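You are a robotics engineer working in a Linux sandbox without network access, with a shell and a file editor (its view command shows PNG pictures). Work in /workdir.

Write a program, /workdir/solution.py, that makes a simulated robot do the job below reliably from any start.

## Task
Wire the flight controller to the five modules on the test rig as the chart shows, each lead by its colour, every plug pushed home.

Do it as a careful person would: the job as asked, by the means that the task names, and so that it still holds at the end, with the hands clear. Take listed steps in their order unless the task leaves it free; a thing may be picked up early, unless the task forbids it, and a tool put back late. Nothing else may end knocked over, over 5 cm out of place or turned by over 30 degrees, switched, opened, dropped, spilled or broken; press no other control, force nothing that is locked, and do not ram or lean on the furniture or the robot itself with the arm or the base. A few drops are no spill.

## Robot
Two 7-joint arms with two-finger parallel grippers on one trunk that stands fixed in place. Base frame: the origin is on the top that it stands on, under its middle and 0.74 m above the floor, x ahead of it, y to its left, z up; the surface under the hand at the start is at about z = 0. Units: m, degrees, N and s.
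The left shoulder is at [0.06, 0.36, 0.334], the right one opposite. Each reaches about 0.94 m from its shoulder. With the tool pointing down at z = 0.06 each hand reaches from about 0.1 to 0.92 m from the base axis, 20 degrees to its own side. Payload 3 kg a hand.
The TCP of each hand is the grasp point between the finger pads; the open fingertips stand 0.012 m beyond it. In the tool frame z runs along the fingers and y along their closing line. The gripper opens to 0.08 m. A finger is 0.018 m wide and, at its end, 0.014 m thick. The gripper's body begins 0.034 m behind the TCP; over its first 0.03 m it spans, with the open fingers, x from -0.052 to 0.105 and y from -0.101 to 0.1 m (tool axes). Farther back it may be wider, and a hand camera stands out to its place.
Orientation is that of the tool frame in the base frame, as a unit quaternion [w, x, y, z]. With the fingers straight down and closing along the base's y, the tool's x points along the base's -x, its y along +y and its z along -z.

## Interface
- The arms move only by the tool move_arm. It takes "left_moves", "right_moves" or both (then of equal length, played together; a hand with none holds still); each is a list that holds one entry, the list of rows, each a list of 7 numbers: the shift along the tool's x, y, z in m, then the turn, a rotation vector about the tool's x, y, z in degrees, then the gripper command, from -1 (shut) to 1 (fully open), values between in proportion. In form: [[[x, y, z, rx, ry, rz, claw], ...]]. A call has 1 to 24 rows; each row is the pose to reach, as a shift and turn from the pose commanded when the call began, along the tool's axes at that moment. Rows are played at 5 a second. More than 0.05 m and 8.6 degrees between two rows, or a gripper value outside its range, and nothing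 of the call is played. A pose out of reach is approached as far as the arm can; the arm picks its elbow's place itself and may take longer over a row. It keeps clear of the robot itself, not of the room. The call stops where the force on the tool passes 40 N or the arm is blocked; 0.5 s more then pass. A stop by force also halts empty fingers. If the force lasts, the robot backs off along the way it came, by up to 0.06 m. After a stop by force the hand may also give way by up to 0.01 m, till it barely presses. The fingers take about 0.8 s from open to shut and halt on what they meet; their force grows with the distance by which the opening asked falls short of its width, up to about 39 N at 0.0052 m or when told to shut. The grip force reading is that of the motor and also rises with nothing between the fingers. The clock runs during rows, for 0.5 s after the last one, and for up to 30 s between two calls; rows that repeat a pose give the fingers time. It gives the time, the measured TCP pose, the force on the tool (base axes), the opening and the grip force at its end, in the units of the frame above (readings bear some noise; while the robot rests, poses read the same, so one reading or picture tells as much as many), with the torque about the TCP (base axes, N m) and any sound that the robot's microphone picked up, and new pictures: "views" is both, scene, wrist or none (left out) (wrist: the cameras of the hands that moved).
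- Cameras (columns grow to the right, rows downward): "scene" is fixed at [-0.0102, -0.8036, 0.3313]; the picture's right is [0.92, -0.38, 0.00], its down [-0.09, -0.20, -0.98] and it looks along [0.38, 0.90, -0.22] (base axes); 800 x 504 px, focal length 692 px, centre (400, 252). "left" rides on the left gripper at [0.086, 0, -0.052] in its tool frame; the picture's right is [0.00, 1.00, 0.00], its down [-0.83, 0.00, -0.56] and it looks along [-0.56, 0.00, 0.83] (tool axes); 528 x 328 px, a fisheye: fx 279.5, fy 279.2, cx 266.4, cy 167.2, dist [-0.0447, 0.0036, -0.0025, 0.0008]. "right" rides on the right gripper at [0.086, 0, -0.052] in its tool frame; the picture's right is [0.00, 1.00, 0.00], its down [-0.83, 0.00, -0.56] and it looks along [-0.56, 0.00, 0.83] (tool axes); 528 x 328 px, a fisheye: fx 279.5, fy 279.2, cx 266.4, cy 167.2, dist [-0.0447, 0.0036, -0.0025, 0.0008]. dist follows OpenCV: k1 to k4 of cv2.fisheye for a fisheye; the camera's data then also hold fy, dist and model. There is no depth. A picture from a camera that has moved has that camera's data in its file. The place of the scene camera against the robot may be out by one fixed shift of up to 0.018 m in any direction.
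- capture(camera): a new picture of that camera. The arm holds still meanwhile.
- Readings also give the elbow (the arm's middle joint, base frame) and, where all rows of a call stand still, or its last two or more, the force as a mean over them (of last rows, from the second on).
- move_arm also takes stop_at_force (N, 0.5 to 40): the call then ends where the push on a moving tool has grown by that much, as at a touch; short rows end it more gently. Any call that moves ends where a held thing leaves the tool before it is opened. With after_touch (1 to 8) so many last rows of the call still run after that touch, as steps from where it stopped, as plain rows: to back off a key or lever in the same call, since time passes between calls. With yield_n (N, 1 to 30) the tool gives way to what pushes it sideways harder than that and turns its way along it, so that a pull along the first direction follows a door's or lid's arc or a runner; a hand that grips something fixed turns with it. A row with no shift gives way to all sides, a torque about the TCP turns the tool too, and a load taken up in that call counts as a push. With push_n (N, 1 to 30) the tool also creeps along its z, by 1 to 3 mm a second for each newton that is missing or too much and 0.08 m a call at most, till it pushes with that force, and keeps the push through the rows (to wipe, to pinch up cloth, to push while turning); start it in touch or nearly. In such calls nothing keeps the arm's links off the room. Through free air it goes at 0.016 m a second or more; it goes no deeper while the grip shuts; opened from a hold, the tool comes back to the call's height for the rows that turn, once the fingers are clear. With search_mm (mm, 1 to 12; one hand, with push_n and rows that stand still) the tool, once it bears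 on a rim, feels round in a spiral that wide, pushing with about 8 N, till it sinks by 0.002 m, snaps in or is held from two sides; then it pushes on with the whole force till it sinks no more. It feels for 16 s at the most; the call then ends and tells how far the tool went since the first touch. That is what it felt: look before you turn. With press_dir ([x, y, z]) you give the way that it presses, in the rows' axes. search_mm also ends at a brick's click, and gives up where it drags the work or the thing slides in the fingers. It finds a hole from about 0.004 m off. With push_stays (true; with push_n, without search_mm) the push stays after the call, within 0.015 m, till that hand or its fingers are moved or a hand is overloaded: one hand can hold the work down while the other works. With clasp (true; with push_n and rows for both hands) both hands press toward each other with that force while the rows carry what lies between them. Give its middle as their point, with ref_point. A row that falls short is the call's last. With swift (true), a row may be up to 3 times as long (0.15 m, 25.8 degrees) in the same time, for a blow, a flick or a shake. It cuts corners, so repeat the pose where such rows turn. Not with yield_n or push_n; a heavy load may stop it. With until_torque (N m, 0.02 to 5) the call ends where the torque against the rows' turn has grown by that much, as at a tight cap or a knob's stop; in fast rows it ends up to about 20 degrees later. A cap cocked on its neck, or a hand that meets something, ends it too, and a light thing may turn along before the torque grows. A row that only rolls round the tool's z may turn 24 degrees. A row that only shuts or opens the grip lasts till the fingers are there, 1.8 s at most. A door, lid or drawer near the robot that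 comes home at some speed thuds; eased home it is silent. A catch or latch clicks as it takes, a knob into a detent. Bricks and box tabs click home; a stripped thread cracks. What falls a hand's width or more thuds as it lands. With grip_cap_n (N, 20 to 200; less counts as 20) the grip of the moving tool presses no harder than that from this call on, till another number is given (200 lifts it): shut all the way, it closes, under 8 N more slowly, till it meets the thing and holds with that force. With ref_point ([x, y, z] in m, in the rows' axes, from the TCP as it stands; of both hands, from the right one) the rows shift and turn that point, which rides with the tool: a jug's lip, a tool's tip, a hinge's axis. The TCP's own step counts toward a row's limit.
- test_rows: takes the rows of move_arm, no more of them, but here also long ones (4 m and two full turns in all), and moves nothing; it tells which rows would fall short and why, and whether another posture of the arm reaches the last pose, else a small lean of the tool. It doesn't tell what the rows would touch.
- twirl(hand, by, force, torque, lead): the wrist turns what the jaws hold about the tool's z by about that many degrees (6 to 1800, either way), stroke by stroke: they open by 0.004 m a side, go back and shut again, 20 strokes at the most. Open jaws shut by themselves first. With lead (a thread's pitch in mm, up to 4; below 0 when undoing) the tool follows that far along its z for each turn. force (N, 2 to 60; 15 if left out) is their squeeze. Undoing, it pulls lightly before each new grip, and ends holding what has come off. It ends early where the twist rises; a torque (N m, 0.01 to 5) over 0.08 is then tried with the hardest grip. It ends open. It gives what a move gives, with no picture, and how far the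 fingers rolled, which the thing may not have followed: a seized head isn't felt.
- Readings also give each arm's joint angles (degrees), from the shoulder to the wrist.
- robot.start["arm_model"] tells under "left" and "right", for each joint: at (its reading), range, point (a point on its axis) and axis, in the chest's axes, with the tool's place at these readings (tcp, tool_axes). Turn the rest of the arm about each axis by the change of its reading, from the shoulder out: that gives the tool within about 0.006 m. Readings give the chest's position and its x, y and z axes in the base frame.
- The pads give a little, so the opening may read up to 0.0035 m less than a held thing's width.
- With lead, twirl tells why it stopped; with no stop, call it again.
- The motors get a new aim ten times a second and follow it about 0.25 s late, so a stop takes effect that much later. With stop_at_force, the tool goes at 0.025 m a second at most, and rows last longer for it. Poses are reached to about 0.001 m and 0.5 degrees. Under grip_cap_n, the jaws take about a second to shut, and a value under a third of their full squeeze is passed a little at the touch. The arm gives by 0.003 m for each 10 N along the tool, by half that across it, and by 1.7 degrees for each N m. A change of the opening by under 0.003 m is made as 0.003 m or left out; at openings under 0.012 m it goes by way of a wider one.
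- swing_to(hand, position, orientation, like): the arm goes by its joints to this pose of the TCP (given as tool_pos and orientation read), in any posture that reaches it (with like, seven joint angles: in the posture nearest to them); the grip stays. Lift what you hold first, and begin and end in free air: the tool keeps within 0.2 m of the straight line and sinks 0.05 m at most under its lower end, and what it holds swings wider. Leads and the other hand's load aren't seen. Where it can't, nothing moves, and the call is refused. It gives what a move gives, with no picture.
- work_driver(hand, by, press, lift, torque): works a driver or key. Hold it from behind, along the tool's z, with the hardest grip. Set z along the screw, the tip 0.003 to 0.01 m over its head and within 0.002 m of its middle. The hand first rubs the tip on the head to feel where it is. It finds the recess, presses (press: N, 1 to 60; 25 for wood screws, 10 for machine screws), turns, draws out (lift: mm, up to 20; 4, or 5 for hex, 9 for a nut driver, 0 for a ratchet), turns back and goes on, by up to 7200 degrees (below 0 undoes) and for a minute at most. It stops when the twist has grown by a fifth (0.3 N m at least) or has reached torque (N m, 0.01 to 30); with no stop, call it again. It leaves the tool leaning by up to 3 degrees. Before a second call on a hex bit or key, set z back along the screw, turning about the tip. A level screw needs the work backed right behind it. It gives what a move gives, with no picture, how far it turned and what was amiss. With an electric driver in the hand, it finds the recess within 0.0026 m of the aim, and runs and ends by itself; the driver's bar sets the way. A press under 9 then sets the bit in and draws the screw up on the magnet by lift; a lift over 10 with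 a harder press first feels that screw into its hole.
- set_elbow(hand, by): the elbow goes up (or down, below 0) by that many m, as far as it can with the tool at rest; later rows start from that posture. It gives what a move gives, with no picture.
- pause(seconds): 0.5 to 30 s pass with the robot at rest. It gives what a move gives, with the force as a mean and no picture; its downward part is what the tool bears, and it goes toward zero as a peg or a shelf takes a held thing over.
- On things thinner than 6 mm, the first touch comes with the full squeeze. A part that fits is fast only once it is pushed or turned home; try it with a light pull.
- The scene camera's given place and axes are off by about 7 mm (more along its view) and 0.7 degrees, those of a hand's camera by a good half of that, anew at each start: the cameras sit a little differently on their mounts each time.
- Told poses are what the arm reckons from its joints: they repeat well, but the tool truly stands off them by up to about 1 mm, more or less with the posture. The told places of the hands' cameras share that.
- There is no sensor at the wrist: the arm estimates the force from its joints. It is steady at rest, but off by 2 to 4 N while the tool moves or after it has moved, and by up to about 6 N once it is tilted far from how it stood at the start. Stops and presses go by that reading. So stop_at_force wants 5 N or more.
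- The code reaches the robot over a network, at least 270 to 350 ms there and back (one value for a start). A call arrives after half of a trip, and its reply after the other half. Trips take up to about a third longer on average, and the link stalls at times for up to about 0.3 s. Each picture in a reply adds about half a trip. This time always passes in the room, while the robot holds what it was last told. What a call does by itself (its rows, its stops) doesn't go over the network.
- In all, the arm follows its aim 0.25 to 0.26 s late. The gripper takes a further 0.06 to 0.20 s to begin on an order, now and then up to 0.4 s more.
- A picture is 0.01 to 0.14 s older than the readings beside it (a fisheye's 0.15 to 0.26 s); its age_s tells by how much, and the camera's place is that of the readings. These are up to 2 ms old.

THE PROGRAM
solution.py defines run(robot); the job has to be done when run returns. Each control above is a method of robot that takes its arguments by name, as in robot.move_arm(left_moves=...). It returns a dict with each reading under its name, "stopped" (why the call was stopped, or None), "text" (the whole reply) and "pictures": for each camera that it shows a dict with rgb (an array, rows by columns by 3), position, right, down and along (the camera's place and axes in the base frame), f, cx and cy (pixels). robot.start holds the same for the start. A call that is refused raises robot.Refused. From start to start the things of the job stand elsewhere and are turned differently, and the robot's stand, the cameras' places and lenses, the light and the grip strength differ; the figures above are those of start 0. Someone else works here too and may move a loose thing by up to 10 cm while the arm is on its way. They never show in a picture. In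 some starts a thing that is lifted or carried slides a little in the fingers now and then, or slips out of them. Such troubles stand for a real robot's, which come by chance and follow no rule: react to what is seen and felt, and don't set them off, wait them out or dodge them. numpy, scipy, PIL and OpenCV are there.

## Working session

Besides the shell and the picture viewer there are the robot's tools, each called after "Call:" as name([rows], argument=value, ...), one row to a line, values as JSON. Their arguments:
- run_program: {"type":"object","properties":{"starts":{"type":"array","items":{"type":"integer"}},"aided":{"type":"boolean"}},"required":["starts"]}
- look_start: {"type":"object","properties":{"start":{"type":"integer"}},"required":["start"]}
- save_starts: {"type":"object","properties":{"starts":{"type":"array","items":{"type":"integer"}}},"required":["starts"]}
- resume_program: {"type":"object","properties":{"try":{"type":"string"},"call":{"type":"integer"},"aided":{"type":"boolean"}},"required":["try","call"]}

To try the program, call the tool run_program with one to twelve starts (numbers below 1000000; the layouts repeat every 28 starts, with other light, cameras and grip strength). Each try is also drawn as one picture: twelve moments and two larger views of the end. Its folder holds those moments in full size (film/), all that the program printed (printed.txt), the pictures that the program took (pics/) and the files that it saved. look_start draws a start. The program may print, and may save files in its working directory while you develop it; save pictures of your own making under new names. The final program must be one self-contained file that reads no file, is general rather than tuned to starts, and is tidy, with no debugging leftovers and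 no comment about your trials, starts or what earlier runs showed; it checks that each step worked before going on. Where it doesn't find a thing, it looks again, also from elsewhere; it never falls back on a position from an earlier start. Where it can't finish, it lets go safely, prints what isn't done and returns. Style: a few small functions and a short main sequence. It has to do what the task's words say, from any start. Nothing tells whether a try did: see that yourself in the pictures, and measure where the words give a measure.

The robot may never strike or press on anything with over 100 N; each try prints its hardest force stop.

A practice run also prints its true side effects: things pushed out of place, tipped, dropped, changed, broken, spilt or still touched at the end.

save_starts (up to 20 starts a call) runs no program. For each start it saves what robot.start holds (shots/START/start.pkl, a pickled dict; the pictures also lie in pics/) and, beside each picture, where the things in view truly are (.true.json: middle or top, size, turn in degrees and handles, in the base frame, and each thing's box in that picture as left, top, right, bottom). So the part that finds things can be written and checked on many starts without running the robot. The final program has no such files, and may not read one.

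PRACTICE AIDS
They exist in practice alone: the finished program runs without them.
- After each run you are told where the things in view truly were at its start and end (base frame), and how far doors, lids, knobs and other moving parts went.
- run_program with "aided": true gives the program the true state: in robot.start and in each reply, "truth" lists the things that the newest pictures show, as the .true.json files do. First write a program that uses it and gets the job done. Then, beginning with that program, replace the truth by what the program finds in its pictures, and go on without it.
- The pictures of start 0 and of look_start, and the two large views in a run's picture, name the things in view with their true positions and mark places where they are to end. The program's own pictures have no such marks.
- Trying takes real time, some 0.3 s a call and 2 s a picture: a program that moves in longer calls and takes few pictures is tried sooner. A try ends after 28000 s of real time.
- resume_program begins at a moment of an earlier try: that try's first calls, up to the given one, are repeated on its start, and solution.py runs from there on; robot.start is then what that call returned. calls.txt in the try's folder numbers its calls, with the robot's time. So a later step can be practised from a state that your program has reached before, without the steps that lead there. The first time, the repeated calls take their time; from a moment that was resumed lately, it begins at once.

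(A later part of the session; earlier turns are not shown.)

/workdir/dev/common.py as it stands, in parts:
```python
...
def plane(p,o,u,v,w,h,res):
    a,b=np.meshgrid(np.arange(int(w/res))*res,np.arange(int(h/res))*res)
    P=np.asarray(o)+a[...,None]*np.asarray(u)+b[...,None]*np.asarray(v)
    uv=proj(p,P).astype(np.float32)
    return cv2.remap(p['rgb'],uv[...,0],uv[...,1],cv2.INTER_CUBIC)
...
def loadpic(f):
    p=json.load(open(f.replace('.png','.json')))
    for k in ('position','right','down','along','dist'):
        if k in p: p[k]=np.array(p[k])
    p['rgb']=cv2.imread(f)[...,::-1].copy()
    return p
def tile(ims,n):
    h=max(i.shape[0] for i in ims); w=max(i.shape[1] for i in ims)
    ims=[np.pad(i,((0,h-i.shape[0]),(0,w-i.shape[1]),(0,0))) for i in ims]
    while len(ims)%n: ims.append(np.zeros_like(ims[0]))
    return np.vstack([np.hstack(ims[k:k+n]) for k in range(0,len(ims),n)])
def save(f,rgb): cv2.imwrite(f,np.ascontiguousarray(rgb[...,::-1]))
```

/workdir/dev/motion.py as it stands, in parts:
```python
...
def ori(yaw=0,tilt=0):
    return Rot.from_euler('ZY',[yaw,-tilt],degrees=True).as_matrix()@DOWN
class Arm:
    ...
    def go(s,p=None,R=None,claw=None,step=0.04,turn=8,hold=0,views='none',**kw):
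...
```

```bash
cd /workdir/runs/003_start0; ls . pics film; grep -E "^(left|right) t |reach|allow" printed.txt; cat calls.txt | cut -c1-150 | head -30
```

```text
.:
calls.txt
film
film.png
pics
printed.txt
solution.py

film:
00_0s.png
01_7s.png
02_7s.png
03_14s.png
04_19s.png
05_24s.png
06_24s.png
07_31s.png
08_37s.png
09_43s.png
10_43s.png
11_44s.png

pics:
000_left.json
000_left.png
000_right.json
000_right.png
000_scene.json
000_scene.png
003_right.json
003_right.png
005_right.json
005_right.png
006_right.json
006_right.png
007_right.json
007_right.png
009_right.json
009_right.png
010_right.json
010_right.png
011_right.json
011_right.png
013_right.json
013_right.png
014_right.json
014_right.png
015_right.json
015_right.png
017_right.json
017_right.png
018_right.json
018_right.png
019_right.json
019_right.png
020_right.json
020_right.png
020_scene.json
020_scene.png
021_right.json
021_right.png
025_right.json
025_right.png
025_scene.json
025_scene.png
left t 2.1 p [0.3495 0.3999 0.33  ] err [-0.5 -0.1  0. ] [-0.11 -0.34  0.  ] F [ 0.9 -1.4  0.3] w 0.0799 None real 1.1
right t 4.9 p [ 0.3509 -0.3001  0.3302] err [ 0.9 -0.1  0.2] [0. 0. 0.] F [ 2.3  0.3 -0.2] w 0.0799 None real 1.6
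right t 6.8 p [ 0.3006 -0.2499  0.2206] err [0.6 0.1 0.6] [ 0.11  0.15 -0.02] F [ 0.6 -1.6  0.4] w 0.0799 None real 1.9
right t 8.9 p [ 0.3004 -0.0995  0.2206] err [0.4 0.5 0.6] [ 0.11  0.15 -0.02] F [ 0.3 -1.8  0.7] w 0.0799 None real 2.2
right t 11.7 p [0.2997 0.0498 0.2208] err [-0.3 -0.2  0.8] [ 0.11  0.04 -0.02] F [0.4 0.  0.1] w 0.0799 None real 2.2
right t 13.8 p [0.3598 0.0993 0.1498] err [-0.2 -0.7 -0.2] [0.09 0.19 0.13] F [ 1.7 -0.4 -0.6] w 0.0799 None real 1.7
right joints allow a turn about the tool's z of: [20.0, -320.0]
right t 16.0 p [0.3699 0.2498 0.0851] err [-0.1 -0.2  0.1] [0.   0.04 0.  ] F [ 1.  -0.1 -0.8] w 0.0799 None real 1.8
right t 17.6 p [0.3702 0.1801 0.0853] err [0.2 0.1 0.3] [0.11 0.04 0.02] F [ 2.9  2.  -1.8] w 0.0799 None real 1.5
right t 19.2 p [0.37   0.1004 0.0858] err [0.  0.4 0.8] [0.22 0.04 0.05] F [ 0.8  0.7 -1.6] w 0.0799 None real 1.4
right t 20.8 p [0.3695 0.0299 0.0853] err [-0.5 -0.1  0.3] [ 0.14  0.07 -0.09] F [ 1.5 -0.1 -1. ] w 0.0799 None real 1.5
right t 22.6 p [ 0.3702 -0.0497  0.0851] err [0.2 0.3 0.1] [0.11 0.07 0.02] F [ 1.2  0.9 -1.8] w 0.0799 None real 1.6
right t 24.2 p [ 0.3701 -0.1299  0.0853] err [0.1 0.1 0.3] [0.11 0.07 0.02] F [ 0.3  0.3 -1.3] w 0.0799 None real 1.6
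right t 26.5 p [ 0.3699 -0.2     0.0855] err [-0.1  0.   0.5] [0.11 0.07 0.02] F [-1.2  0.1 -0.6] w 0.0799 None real 1.8
right t 28.0 p [ 0.3696 -0.218   0.085 ] err [-0.4 62.   0. ] [0.22 0.07 0.05] F [ 1.5  2.  -1.9] w 0.0799 None real 1.4
right hand out of reach, approached as far as the arm can: row 1 (row 1: the arm would meet the robot's body; short by 0.009 m and 0.0 degrees)
right joints allow a turn about the tool's z of: [50.0, 0.0]
right t 29.2 p [ 0.3697 -0.2177  0.085 ] err [  9.7  32.3 -15. ] [  0.12 -24.93   0.  ] F [ 1.4  2.  -1.9] w 0.0799 None real 1.2
right hand out of reach, approached as far as the arm can: row 1 (row 1: the arm would meet the robot's body; short by 0.009 m and 6.0 degrees)
right joints allow a turn about the tool's z of: [50.0, 0.0]
right t 31.4 p [ 0.3858 -0.1992  0.0501] err [-4.2  0.8  5.1] [-0.1  -2.19 -0.02] F [-19.3  -2.6   7.5] w 0.0799 None real 2.3
right t 33.0 p [ 0.3597 -0.2003  0.0304] err [ 0.7 -0.3  0.4] [-0.02 -0.11 -0.14] F [ 1.7 -0.3  0. ] w 0.0799 None real 1.4
right t 37.2 p [ 0.2998 -0.2502  0.0996] err [-0.2 -0.2 -0.4] [ 0.    0.11 -0.34] F [ 3.1 -1.9 -1.3] w 0.0799 None real 2.2
right t 40.4 p [ 0.3299 -0.3003  0.0602] err [-0.1 -0.3  0.2] [-0.08 -0.08  0.16] F [-0.9 -1.2 -0.9] w 0.0799 None real 2.0
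right t 43.2 p [ 0.3305 -0.3002  0.0602] err [ 0.5 -0.2  0.2] [ 0.02  0.11 -0.15] F [ 0.4 -0.3 -0.8] w 0.0799 None real 2.5
right joints allow a turn about the tool's z of: [320.0, -30.0]
1 2.1 s move_arm
2 4.9 s move_arm
3 6.8 s move_arm
4 8.9 s move_arm
5 11.7 s move_arm
6 13.8 s move_arm
7 16.0 s move_arm
8 17.6 s move_arm
9 19.2 s move_arm
10 20.8 s move_arm
11 22.6 s move_arm
12 24.2 s move_arm
13 26.5 s move_arm
14 28.0 s move_arm
15 29.2 s move_arm
16 31.4 s move_arm
17 33.0 s move_arm
18 37.2 s move_arm
19 40.4 s move_arm
20 43.2 s move_arm
```

View /workdir/runs/003_start0/film.png

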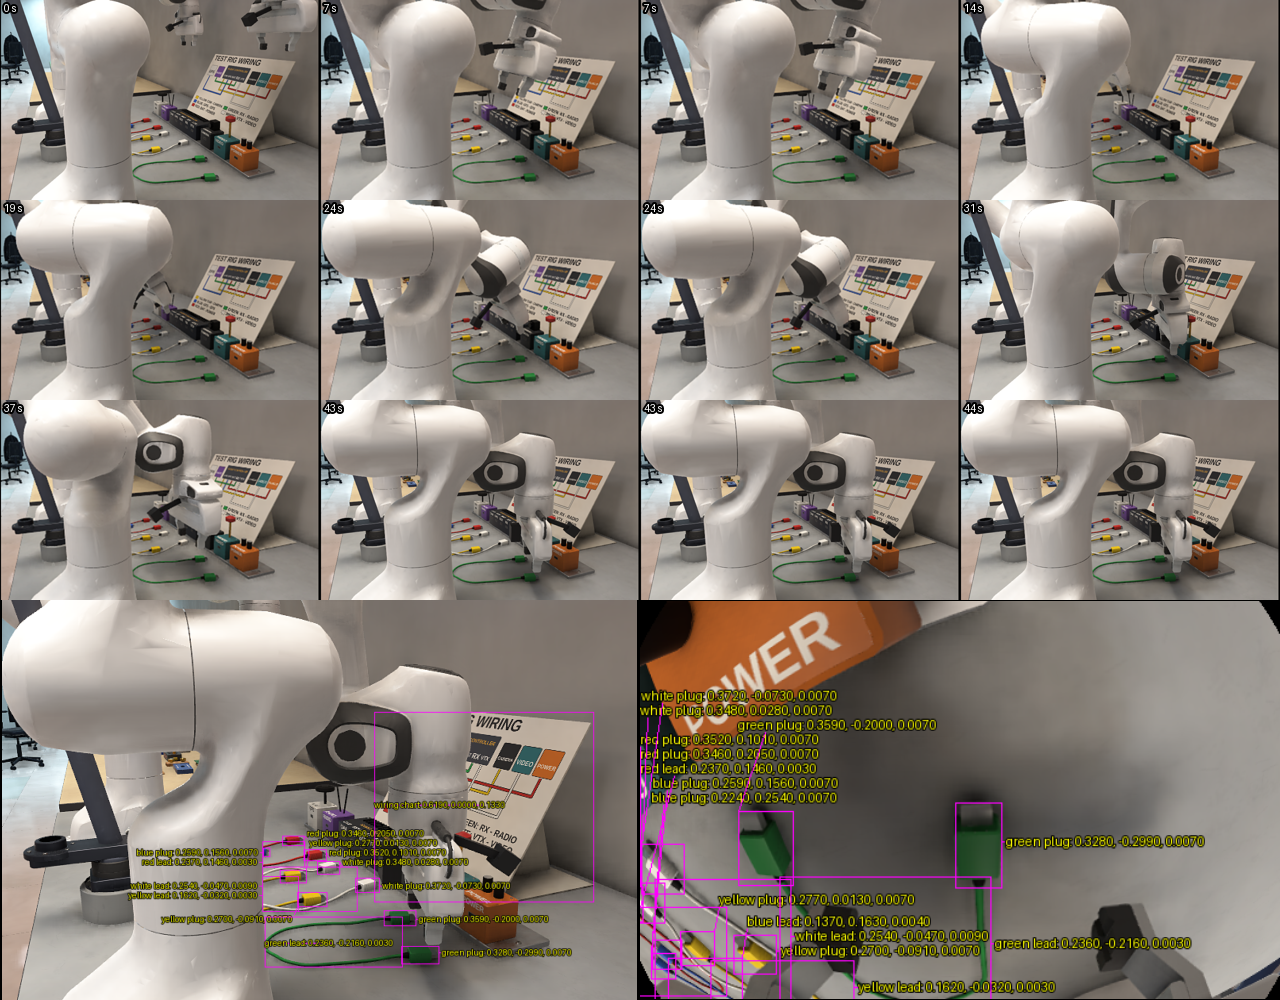

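```bash
cd /workdir; python3 -c "
import sys; sys.path.insert(0,'dev')
from common import *
fs=sorted(glob.glob('runs/003_start0/pics/*right.png'))[1:]
ims=[cv2.putText(loadpic(f)['rgb'][::-1,::-1].copy(),f[-13:-10],(10,30),0,1,(255,0,255),2) for f in fs]
save('pics/a.png',tile(ims,4))
ims=[cv2.resize(i,None,fx=1.8,fy=1.8,interpolation=cv2.INTER_CUBIC) for i in ims[4:10]]
save('pics/b.png',tile(ims,2))
"
```

```text
(no output)
```

View /workdir/pics/a.png

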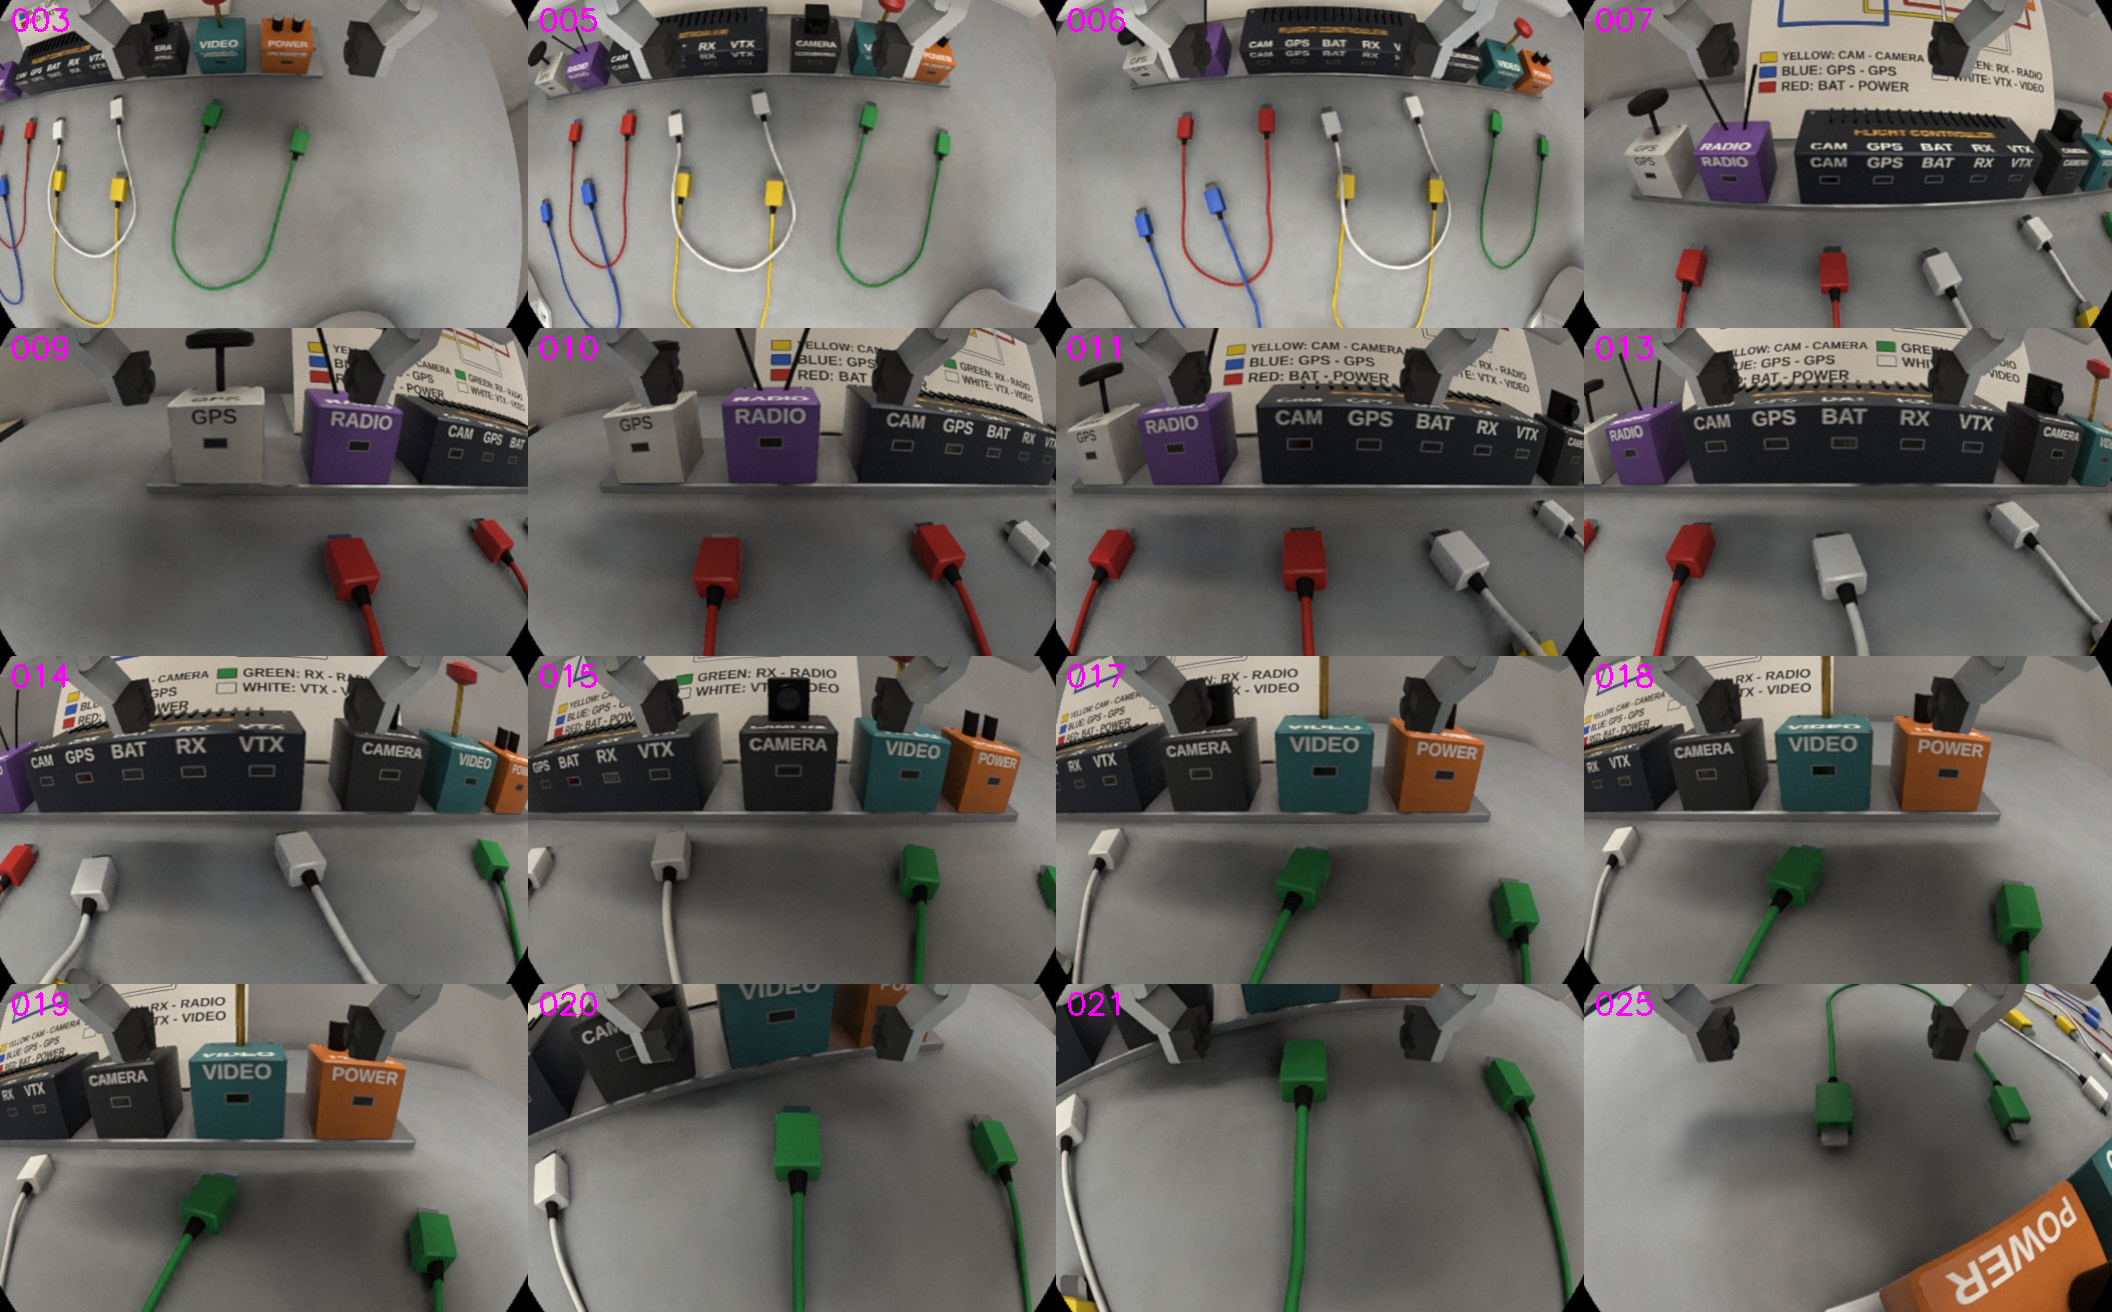

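```bash
cd /workdir; python3 -c "
import sys; sys.path.insert(0,'dev')
from common import *
def crop(n,x,y,w=90,h=70,s=6):
    im=loadpic(f'runs/003_start0/pics/{n:03d}_right.png')['rgb'][::-1,::-1]
    return cv2.resize(im[max(y-h//2,0):y+h//2,x-w//2:x+w//2],None,fx=s,fy=s,interpolation=cv2.INTER_CUBIC)
ims=[crop(9,215,115),crop(10,242,115),crop(13,260,115),crop(20,250,35),crop(25,250,145),crop(25,430,130),crop(20,270,150),crop(20,465,160),crop(13,255,240)]
ims=[(255*(i/255.)**0.7).astype(np.uint8) for i in ims]
save('pics/a.png',tile(ims,3))
"
```

```text
(no output)
```

View /workdir/pics/a.png

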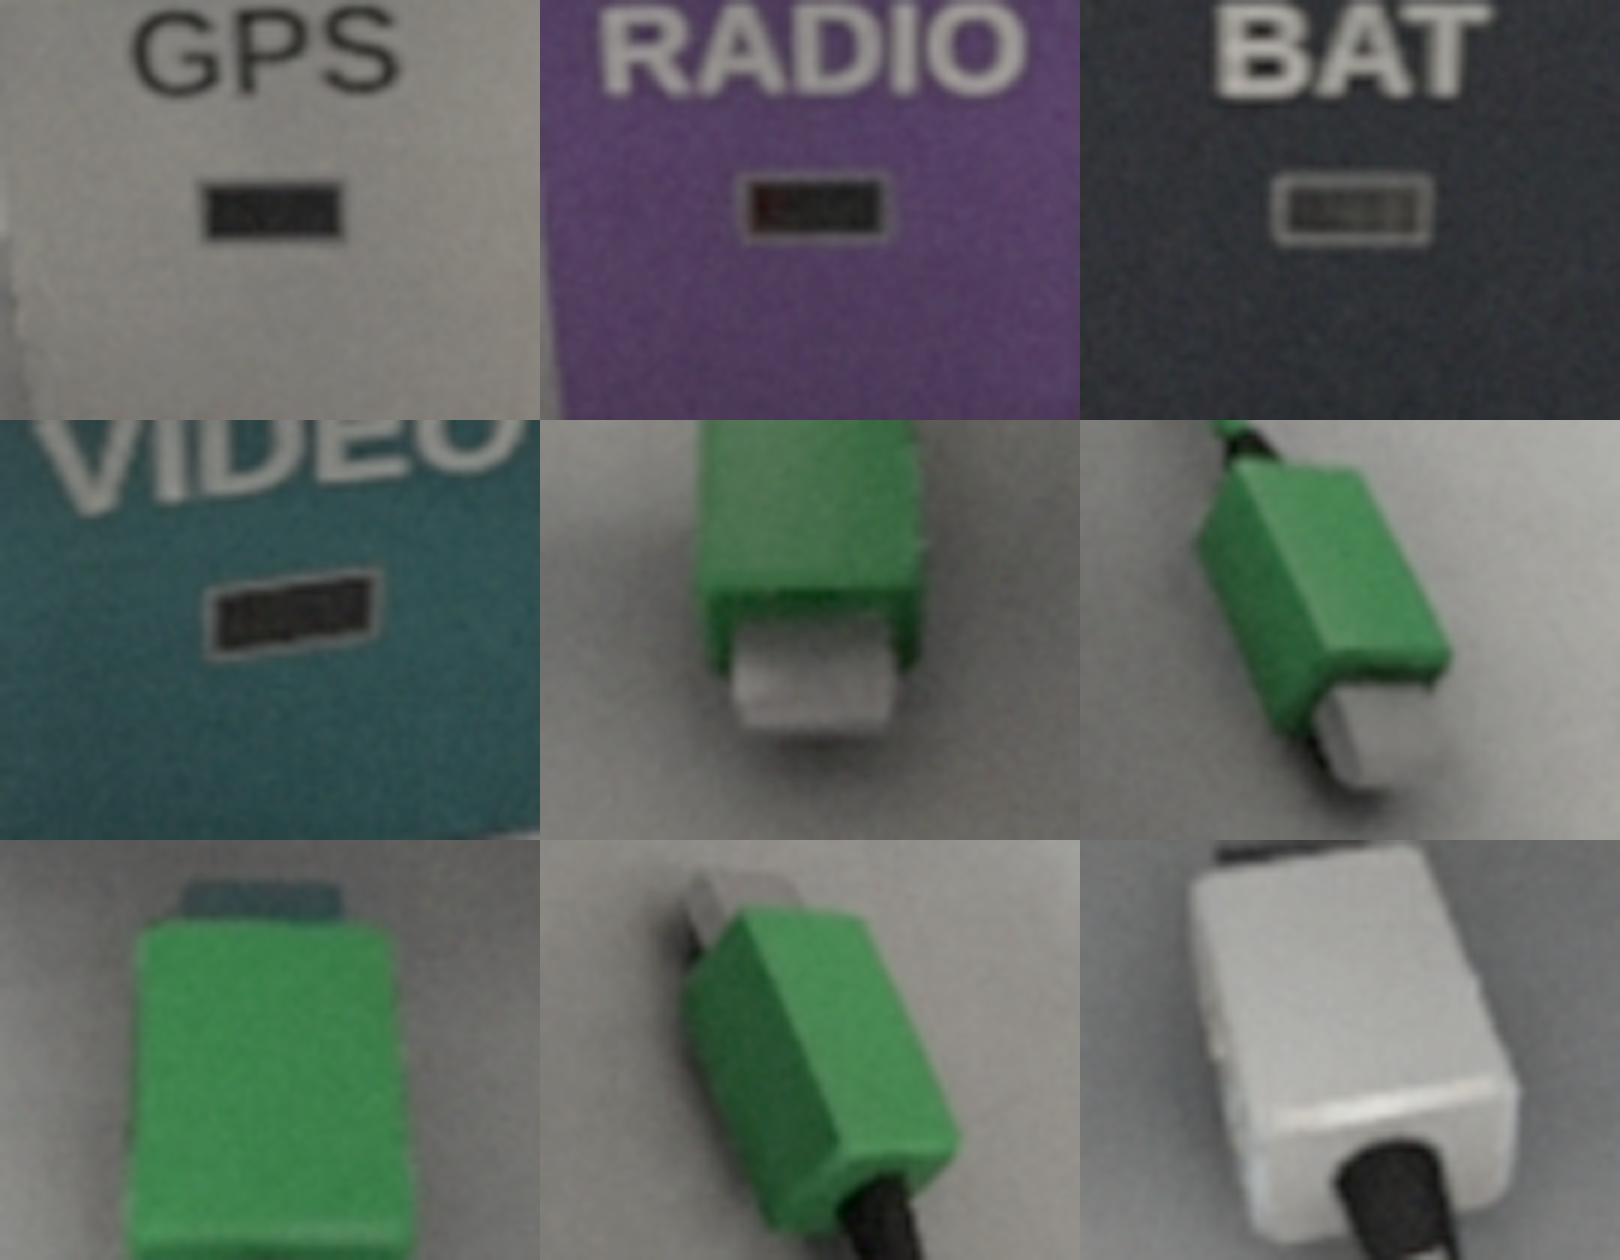

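```bash
cd /workdir; cat > dev/sweep.py <<'E'
import sys; sys.path.insert(0,'dev')
from common import *
ps=[loadpic(f'runs/003_start0/pics/{n:03d}_right.png') for n in (9,10,11,13,14,15,17,18)]
res=0.0005
def rect(p,x): return plane(p,[x,0.33,0.075],[0,-1,0],[0,0,-1],0.68,0.08,res)
for i in range(len(ps)-1):
    yc=(ps[i]['position'][1]+ps[i+1]['position'][1])/2; c=int((0.33-yc)/res)
    sc=[]
    for x in np.arange(0.41,0.47,0.0005):
        a=rect(ps[i],x)[45:110,max(c-110,0):c+110].mean(2).astype(np.float32); b=rect(ps[i+1],x)[45:110,max(c-110,0):c+110].mean(2).astype(np.float32)
        a-=cv2.GaussianBlur(a,(0,0),4); b-=cv2.GaussianBlur(b,(0,0),4)
        sc.append((np.corrcoef(a.ravel(),b.ravel())[0,1],x))
    print(round(yc,3),max(sc))
x=max(sc)[1]
ims=[rect(p,0.4365) for p in ps]
save('pics/a.png',tile(ims,1))
E
python3 dev/sweep.py
```

```text
0.215 (np.float64(0.23296461532065726), np.float64(0.419))
0.14 (np.float64(0.5382550455280867), np.float64(0.418))
0.066 (np.float64(0.8627692606915202), np.float64(0.418))
-0.01 (np.float64(0.953745509776717), np.float64(0.419))
-0.09 (np.float64(0.38643266331230464), np.float64(0.417))
-0.165 (np.float64(0.6381938308522178), np.float64(0.4175))
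-0.209 (np.float64(0.7701531096938876), np.float64(0.4335))
```

```bash
cd /workdir; cat > dev/sweep2.py <<'E'
import sys; sys.path.insert(0,'dev')
from common import *
ps=[loadpic(f'runs/003_start0/pics/{n:03d}_right.png') for n in (9,10,11,13,14,15,17,18)]
res=0.0004
ims=[]
for p in ps:
    im=plane(p,[0.418,0.33,0.13],[0,-1,0],[0,0,-1],0.68,0.135,res)
    ims.append(im)
# nearest-camera mosaic
ys=0.33-np.arange(ims[0].shape[1])*res
k=np.argmin([abs(ys-p['position'][1]) for p in ps],0)
m=np.stack([ims[k[j]][:,j] for j in range(len(ys))],1)
m=(255*(m/255.)**0.7).astype(np.uint8)
m=np.ascontiguousarray(m)
for y in np.arange(0.32,-0.35,-0.02):
    c=int(round((0.33-y)/res)); cv2.line(m,(c,0),(c,12),(255,255,0),1); cv2.putText(m,'%d'%round(y*1000),(c-12,24),0,0.35,(255,255,0))
for z in np.arange(0,0.13,0.01):
    r=int(round((0.13-z)/res)); cv2.line(m,(0,r),(15,r),(255,255,0),1); cv2.putText(m,'%d'%round(z*1000),(18,r+4),0,0.35,(255,255,0))
ps=[loadpic(f'runs/003_start0/pics/{n:03d}_right.png') for n in (3,5,6)]
t=plane(ps[1],[0.5,0.33,0.058],[0,-1,0],[-1,0,0],0.68,0.1,res)
t2=plane(ps[2],[0.5,0.33,0.058],[0,-1,0],[-1,0,0],0.68,0.1,res)
t3=plane(ps[2],[0.5,0.33,0.006],[0,-1,0],[-1,0,0],0.68,0.12,res)
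save('pics/a.png',tile([m,t,t2,t3],1))
E
python3 dev/sweep2.py
```

```text
(no output)
```

View /workdir/pics/a.png

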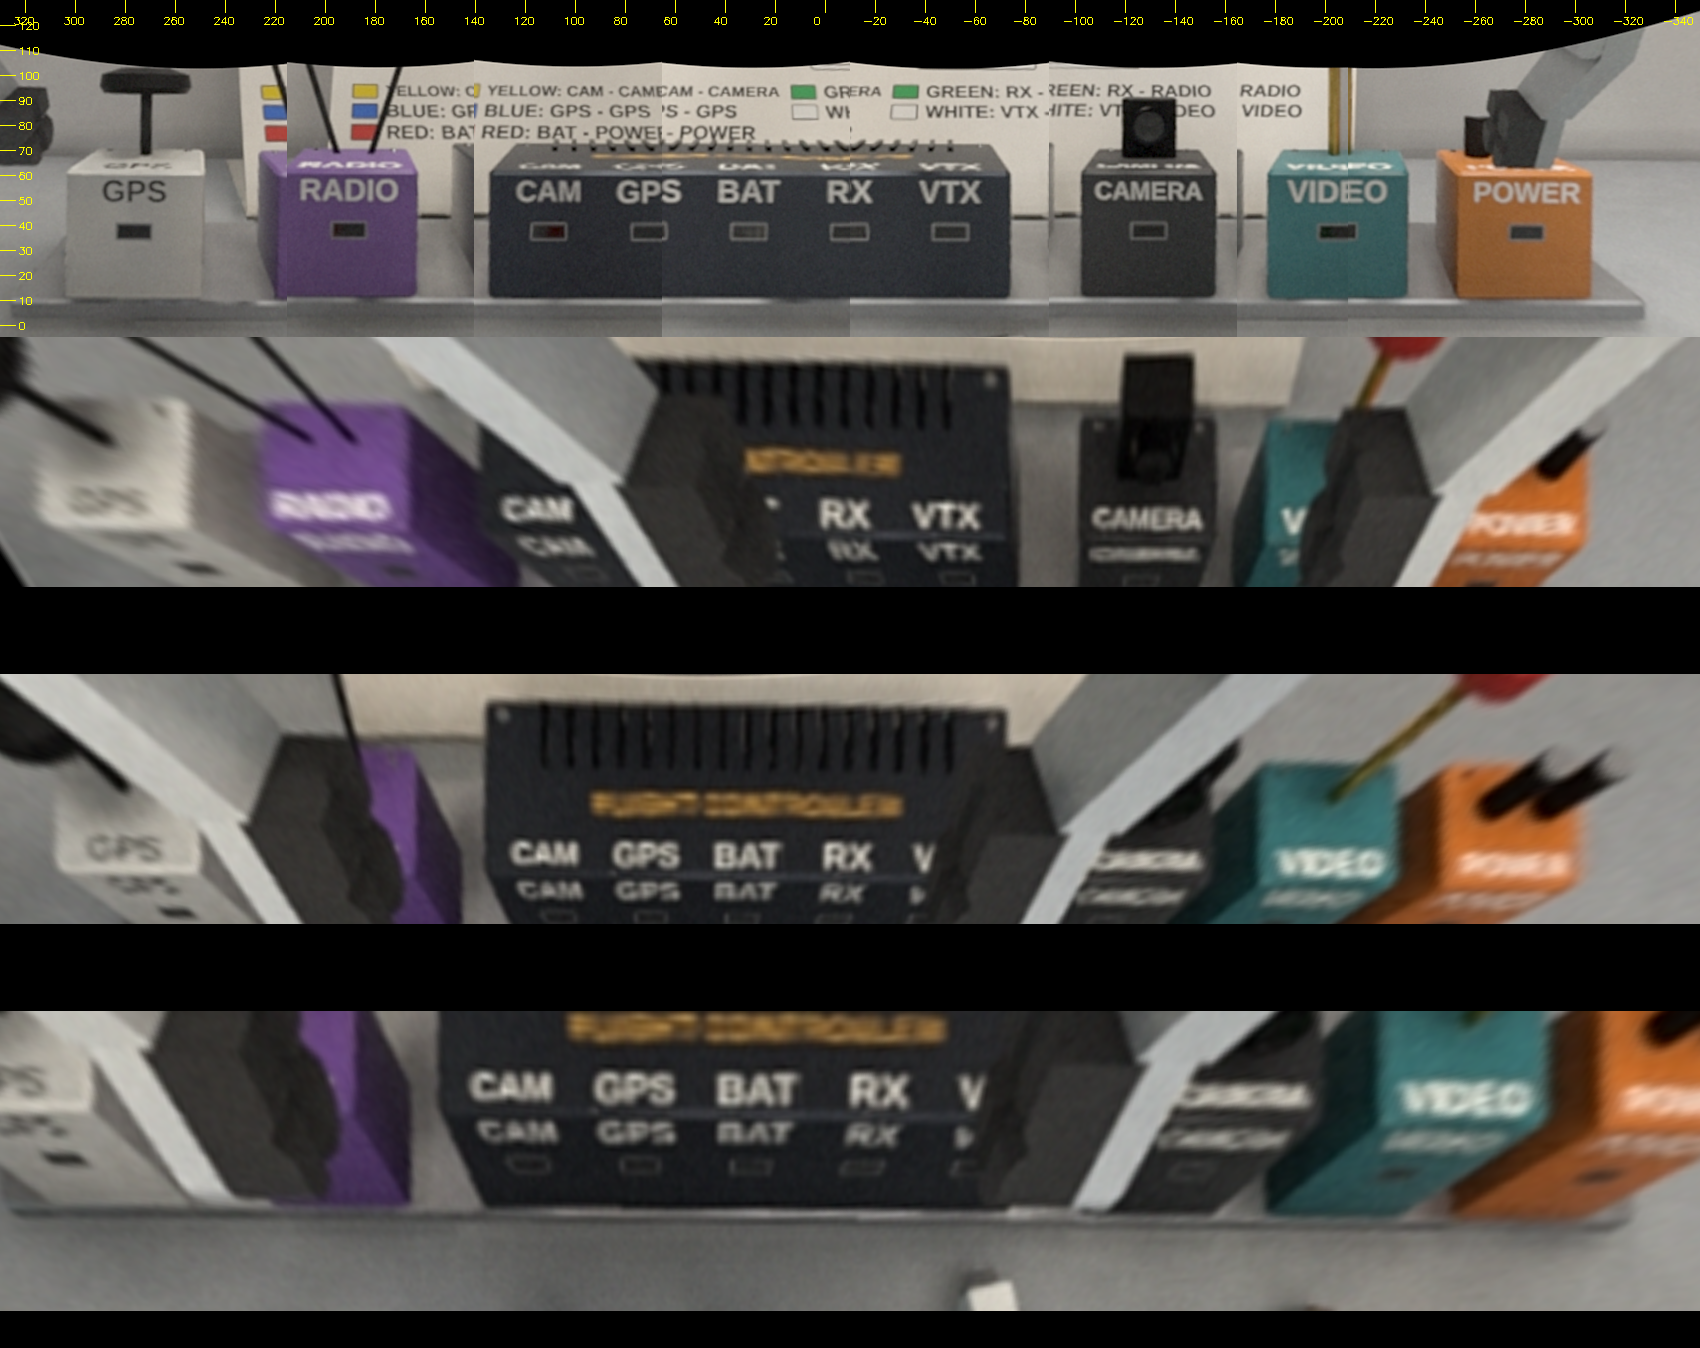

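```bash
cd /workdir; cat dev/motion.py > solution.py; cat >> solution.py <<'E'
def run(robot):
    L=Arm(robot,'left'); R=Arm(robot,'right')
    L.go([0.35,0.6,0.33]); R.go([0.35,-0.3,0.33])
    R.go([0.33,0.1,0.12],claw=-0.55)
    for y in (0.276,0.19,0.03,-0.13,-0.205,-0.28):
        for t in (0,10,17):
            print('### y',y,'tilt',t)
            R.go([0.37,y,0.08],ori(0,t))
            R.go([0.37,y,0.036],ori(0,t))
            R.go([0.42,y,0.036],ori(0,t),stop_at_force=6,step=0.005)
            R.go([0.37,y,0.036],ori(0,t))
    R.go([0.37,-0.28,0.1],ori(0,0))
    R.go([0.45,-0.5,0.1],ori(0,0))
    for t in (0,10,17,22,28):
        print('### table tilt',t)
        R.go([0.48,-0.5,0.05],ori(0,t))
        R.go([0.48,-0.5,0.0],ori(0,t),stop_at_force=6,step=0.005)
        R.go([0.48,-0.5,0.05],ori(0,t))
E
```

```text
(no output)
```

Call:
run_program(starts=[0], aided=true)

```text
start 0: the program ran to its end; ended at 150 s after 92 calls; force stops 1, the hardest at 40 N; side effects: none; picture: runs/004_start0/film.png
truly, at the start (base frame, m): yellow lead middle [0.162, -0.032, 0.003]; yellow plug middle [0.277, 0.013, 0.007], turned -94.0 degrees; yellow plug middle [0.27, -0.091, 0.007], turned -94.0 degrees; blue plug middle [0.259, 0.156, 0.007], turned -68.0 degrees; red lead middle [0.237, 0.146, 0.003]; red plug middle [0.346, 0.205, 0.007], turned -87.0 degrees; red plug middle [0.352, 0.101, 0.007], turned -86.0 degrees; green lead middle [0.236, -0.216, 0.003]; green plug middle [0.359, -0.2, 0.007], turned -107.0 degrees; green plug middle [0.328, -0.299, 0.007], turned -107.0 degrees; white lead middle [0.254, -0.047, 0.009]; white plug middle [0.348, 0.028, 0.007], turned -76.0 degrees; white plug middle [0.372, -0.073,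 0.007], turned -76.0 degrees; wiring chart middle [0.619, 0.0, 0.133], turned -90.0 degrees
truly, at the end (base frame, m): yellow lead middle [0.162, -0.032, 0.003]; yellow plug middle [0.277, 0.013, 0.007], turned -94.0 degrees; yellow plug middle [0.27, -0.091, 0.007], turned -94.0 degrees; blue plug middle [0.259, 0.156, 0.007], turned -68.0 degrees; red lead middle [0.237, 0.146, 0.003]; red plug middle [0.346, 0.205, 0.007], turned -87.0 degrees; red plug middle [0.352, 0.101, 0.007], turned -86.0 degrees; green lead middle [0.236, -0.216, 0.003]; green plug middle [0.359, -0.2, 0.007], turned -107.0 degrees; green plug middle [0.328, -0.299, 0.007], turned -107.0 degrees; white lead middle [0.254, -0.047, 0.009]; white plug middle [0.348, 0.028, 0.007], turned -76.0 degrees; white plug middle [0.372, -0.073, 0.007], turned -76.0 degrees
0.15]
left_grip_width: 0.0799
left_gripper_force: 0.0
left_joint angles: [-16.3, -32.5, -21.6, 148.6, -12.9, 62.7, -28.7]
left_elbow: [-0.05, 0.3599, 0.6418]
right_tool_pos: [0.4801, -0.5003, 0.0146]
right_orientation: [0.192, 0.0, 0.981, 0.002]
right_ft_force: [1.5, -0.7, 0.2]
right_torque: [0.01, 0.15, -0.08]
right_grip_width: 0.0176
right_gripper_force: 0.0
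right_joint angles: [1.7, 28.3, -12.4, 136.6, 124.9, 11.0, -131.8]
right_elbow: [0.2811, -0.3711, 0.5739]
right joints allow a turn about the tool's z of: [300.0, -130.0]
chest position: [0.0001, -0.0001, 0.3339]
chest axes: [[1.0, 0.0, 0.0], [0.0, 1.0, 0.0], [0.0, 0.0, 1.0]]
stops so far: 1, the hardest at 40 N
stopped in row 10 (right hand): the force on the tool changed by as much as was asked; the commanded pose now lies on the row's line, as far along as the tool got
right t 145.1 p [ 0.4798 -0.5     0.0504] err [-0.2  0.   0.4] [-0.22  0.1  -0.04] F [ 0.4 -1.  -2.3] w 0.0178 None real 0.7
### table tilt 28
right t 146.1 p [ 0.4803 -0.4993  0.0496] err [ 0.3  0.7 -0.4] [-0.22  0.12 -0.06] F [-0.5 -1.9 -1.2] w 0.0178 None real 0.5
right t 148.7 p [ 0.48   -0.4992  0.0149] err [ 0.   0.8 14.9] [-0.22  0.23 -0.06] F [ 0.5  0.5 -0.8] w 0.0178 stopped in row 9 (right hand): the force on the tool changed by as much as was asked; the commanded pose now lies on the row's line, as far along as the tool got real 1.4
clock: 148.7
left_tool_pos: [0.35, 0.5998, 0.3296]
left_orientation: [0.0, 0.0, 1.0, 0.0]
left_ft_force: [-0.5, -0.2, 1.9]
left_torque: [0.12, 0.04, -0.09]
left_grip_width: 0.0799
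left_gripper_force: 0.1
left_joint angles: [-16.3, -32.5, -21.6, 148.6, -12.9, 62.7, -28.7]
left_elbow: [-0.05, 0.3599, 0.6418]
right_tool_pos: [0.48, -0.4992, 0.0149]
right_orientation: [0.24, 0.0, 0.971, -0.002]
right_ft_force: [0.5, 0.5, -0.8]
right_torque: [-0.3, 0.03, 0.01]
right_grip_width: 0.0178
right_gripper_force: 0.1
right_joint angles: [5.7, 27.9, -18.0, 138.2, 136.4, 17.6, -143.2]
right_elbow: [0.279, -0.3639, 0.5771]
right joints allow a turn about the tool's z of: [300.0, -130.0]
chest position: [0.0001, -0.0001, 0.3339]
chest axes: [[1.0, 0.0, 0.0], [0.0, 1.0, 0.0], [0.0, 0.0, 1.0]]
stops so far: 1, the hardest at 40 N
stopped in row 9 (right hand): the force on the tool changed by as much as was asked; the commanded pose now lies on the row's line, as far along as the tool got
right t 149.8 p [ 0.4795 -0.5007  0.0502] err [-0.5 -0.7  0.2] [ 0.03 -0.49 -0.11] F [ 1.9 -0.8 -2.3] w 0.0178 None real 0.7
```

```bash
cd /workdir/runs/004_start0; grep -E "^right t .*stopped|^###|reach|^right t .*err \[[^]]*[0-9]{2}\." printed.txt | cut -c1-175
```

```text
### y 0.276 tilt 0
right t 12.4 p [0.3732 0.2764 0.0361] err [-46.8   0.4   0.1] [-0.11 -0.11 -0.11] F [-1.2  0.  -1.1] w 0.0178 stopped in row 3 (right hand): the force on the tool changed by a
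### y 0.276 tilt 10
right t 17.7 p [0.3825 0.2757 0.0353] err [-37.5  -0.3  -0.7] [0.23 0.02 0.02] F [ 1.4  1.1 -0.9] w 0.0178 stopped in row 5 (right hand): the force on the tool changed by as m
### y 0.276 tilt 17
right t 23.4 p [0.3886 0.2762 0.037 ] err [-31.4   0.2   1. ] [-0.23  0.2  -0.03] F [ 0.5  0.6 -0.8] w 0.0178 stopped in row 6 (right hand): the force on the tool changed by a
### y 0.19 tilt 0
right t 29.3 p [0.3955 0.1895 0.0356] err [-24.5  -0.5  -0.4] [ 0.23 -0.34  0.34] F [-0.9 -0.1  0.8] w 0.0178 stopped in row 7 (right hand): the force on the tool changed by a
### y 0.19 tilt 10
right t 35.4 p [0.4037 0.1911 0.0358] err [-16.3   1.1  -0.2] [-0.21 -0.1  -0.25] F [-2.3 -0.6 -1.7] w 0.0178 stopped in row 9 (right hand): the force on the tool changed by a
### y 0.19 tilt 17
right t 41.6 p [0.4031 0.1884 0.0356] err [-16.9  -1.6  -0.4] [ 0.   0.2 -0. ] F [-1.1 -1.3  0.5] w 0.0178 stopped in row 8 (right hand): the force on the tool changed by as m
### y 0.03 tilt 0
right t 48.3 p [0.4046 0.0307 0.0368] err [-15.4   0.7   0.8] [ 0.34  0.11 -0.11] F [-0.8 -0.8 -1.3] w 0.0176 stopped in row 9 (right hand): the force on the tool changed by a
### y 0.03 tilt 10
right t 54.5 p [0.4042 0.0306 0.0357] err [-15.8   0.6  -0.3] [-0.13  0.36  0.22] F [-0.2  0.2 -0.9] w 0.0178 stopped in row 10 (right hand): the force on the tool changed by 
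### y 0.03 tilt 17
right t 60.5 p [0.4029 0.0297 0.0358] err [-17.1  -0.3  -0.2] [-0.21 -0.25 -0.15] F [-1.2 -0.6 -1.4] w 0.0178 stopped in row 9 (right hand): the force on the tool changed by a
### y -0.13 tilt 0
right t 67.5 p [ 0.3779 -0.1307  0.0354] err [-42.1  -0.7  -0.6] [ 0.   -0.23  0.23] F [-0.5 -1.2 -1.4] w 0.0178 stopped in row 3 (right hand): the force on the tool changed b
### y -0.13 tilt 10
right t 73.7 p [ 0.404  -0.1303  0.0367] err [-16.   -0.3   0.7] [ 0.14  0.24 -0.33] F [-1.5  0.8  0.3] w 0.0178 stopped in row 9 (right hand): the force on the tool changed b
### y -0.13 tilt 17
right t 79.9 p [ 0.4028 -0.1287  0.0364] err [-17.2   1.3   0.4] [ 0.11 -0.14  0.02] F [-1.4 -1.1 -1.5] w 0.0178 stopped in row 8 (right hand): the force on the tool changed b
### y -0.205 tilt 0
right t 85.8 p [ 0.3833 -0.2058  0.0361] err [-36.7  -0.8   0.1] [-0.   -0.34 -0.11] F [-0.7  0.3 -0.7] w 0.0178 stopped in row 4 (right hand): the force on the tool changed b
### y -0.205 tilt 10
right t 91.6 p [ 0.3951 -0.2041  0.0372] err [-24.9   0.9   1.2] [ 0.09 -0.1   0.24] F [-8.4 -2.4 -6.9] w 0.0178 stopped in row 7 (right hand): the force on the tool changed b
### y -0.205 tilt 17
right t 97.9 p [ 0.4029 -0.2051  0.034 ] err [-17.1  -0.1  -2. ] [-0.23  0.32 -0.03] F [-0.9  0.  -2.7] w 0.0178 stopped in row 9 (right hand): the force on the tool changed b
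### y -0.28 tilt 0
right t 104.9 p [ 0.4043 -0.281   0.0357] err [-15.7  -1.   -0.3] [-0.23  0.34  0.23] F [-1.1 -0.5 -3. ] w 0.0178 stopped in row 9 (right hand): the force on the tool changed 
### y -0.28 tilt 10
right t 111.5 p [ 0.4038 -0.2791  0.0364] err [-16.2   0.9   0.4] [ 0.25  0.02 -0.21] F [-1.3  0.7 -2.9] w 0.0178 stopped in row 10 (right hand): the force on the tool changed
### y -0.28 tilt 17
right t 119.7 p [ 0.4028 -0.2809  0.0367] err [-17.2  -0.9   0.7] [ 0.19 -0.25  0.26] F [-0.3  0.  -0.5] w 0.0176 stopped in row 9 (right hand): the force on the tool changed 
### table tilt 0
right t 129.3 p [ 0.4791 -0.5     0.0125] err [-0.9  0.  12.5] [-0.23  0.23 -0.34] F [-0.1 -1.5  1. ] w 0.0178 stopped in row 10 (right hand): the force on the tool passed its
### table tilt 10
right t 134.3 p [ 0.4806 -0.4998  0.0136] err [ 0.6  0.2 13.6] [-0.13  0.02  0.22] F [ 1.1 -0.8 -1.8] w 0.0178 stopped in row 10 (right hand): the force on the tool changed by
### table tilt 17
right t 139.1 p [ 0.4795 -0.5004  0.0143] err [-0.5 -0.4 14.3] [-0.06  0.09 -0.36] F [-2.7  0.8  5.3] w 0.0178 stopped in row 9 (right hand): the force on the tool changed by 
### table tilt 22
right t 143.9 p [ 0.4801 -0.5003  0.0146] err [ 0.1 -0.3 14.6] [ 0.23 -0.15  0.04] F [ 1.5 -0.7  0.2] w 0.0176 stopped in row 10 (right hand): the force on the tool changed by
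### table tilt 28
right t 148.7 p [ 0.48   -0.4992  0.0149] err [ 0.   0.8 14.9] [-0.22  0.23 -0.06] F [ 0.5  0.5 -0.8] w 0.0178 stopped in row 9 (right hand): the force on the tool changed by 
```

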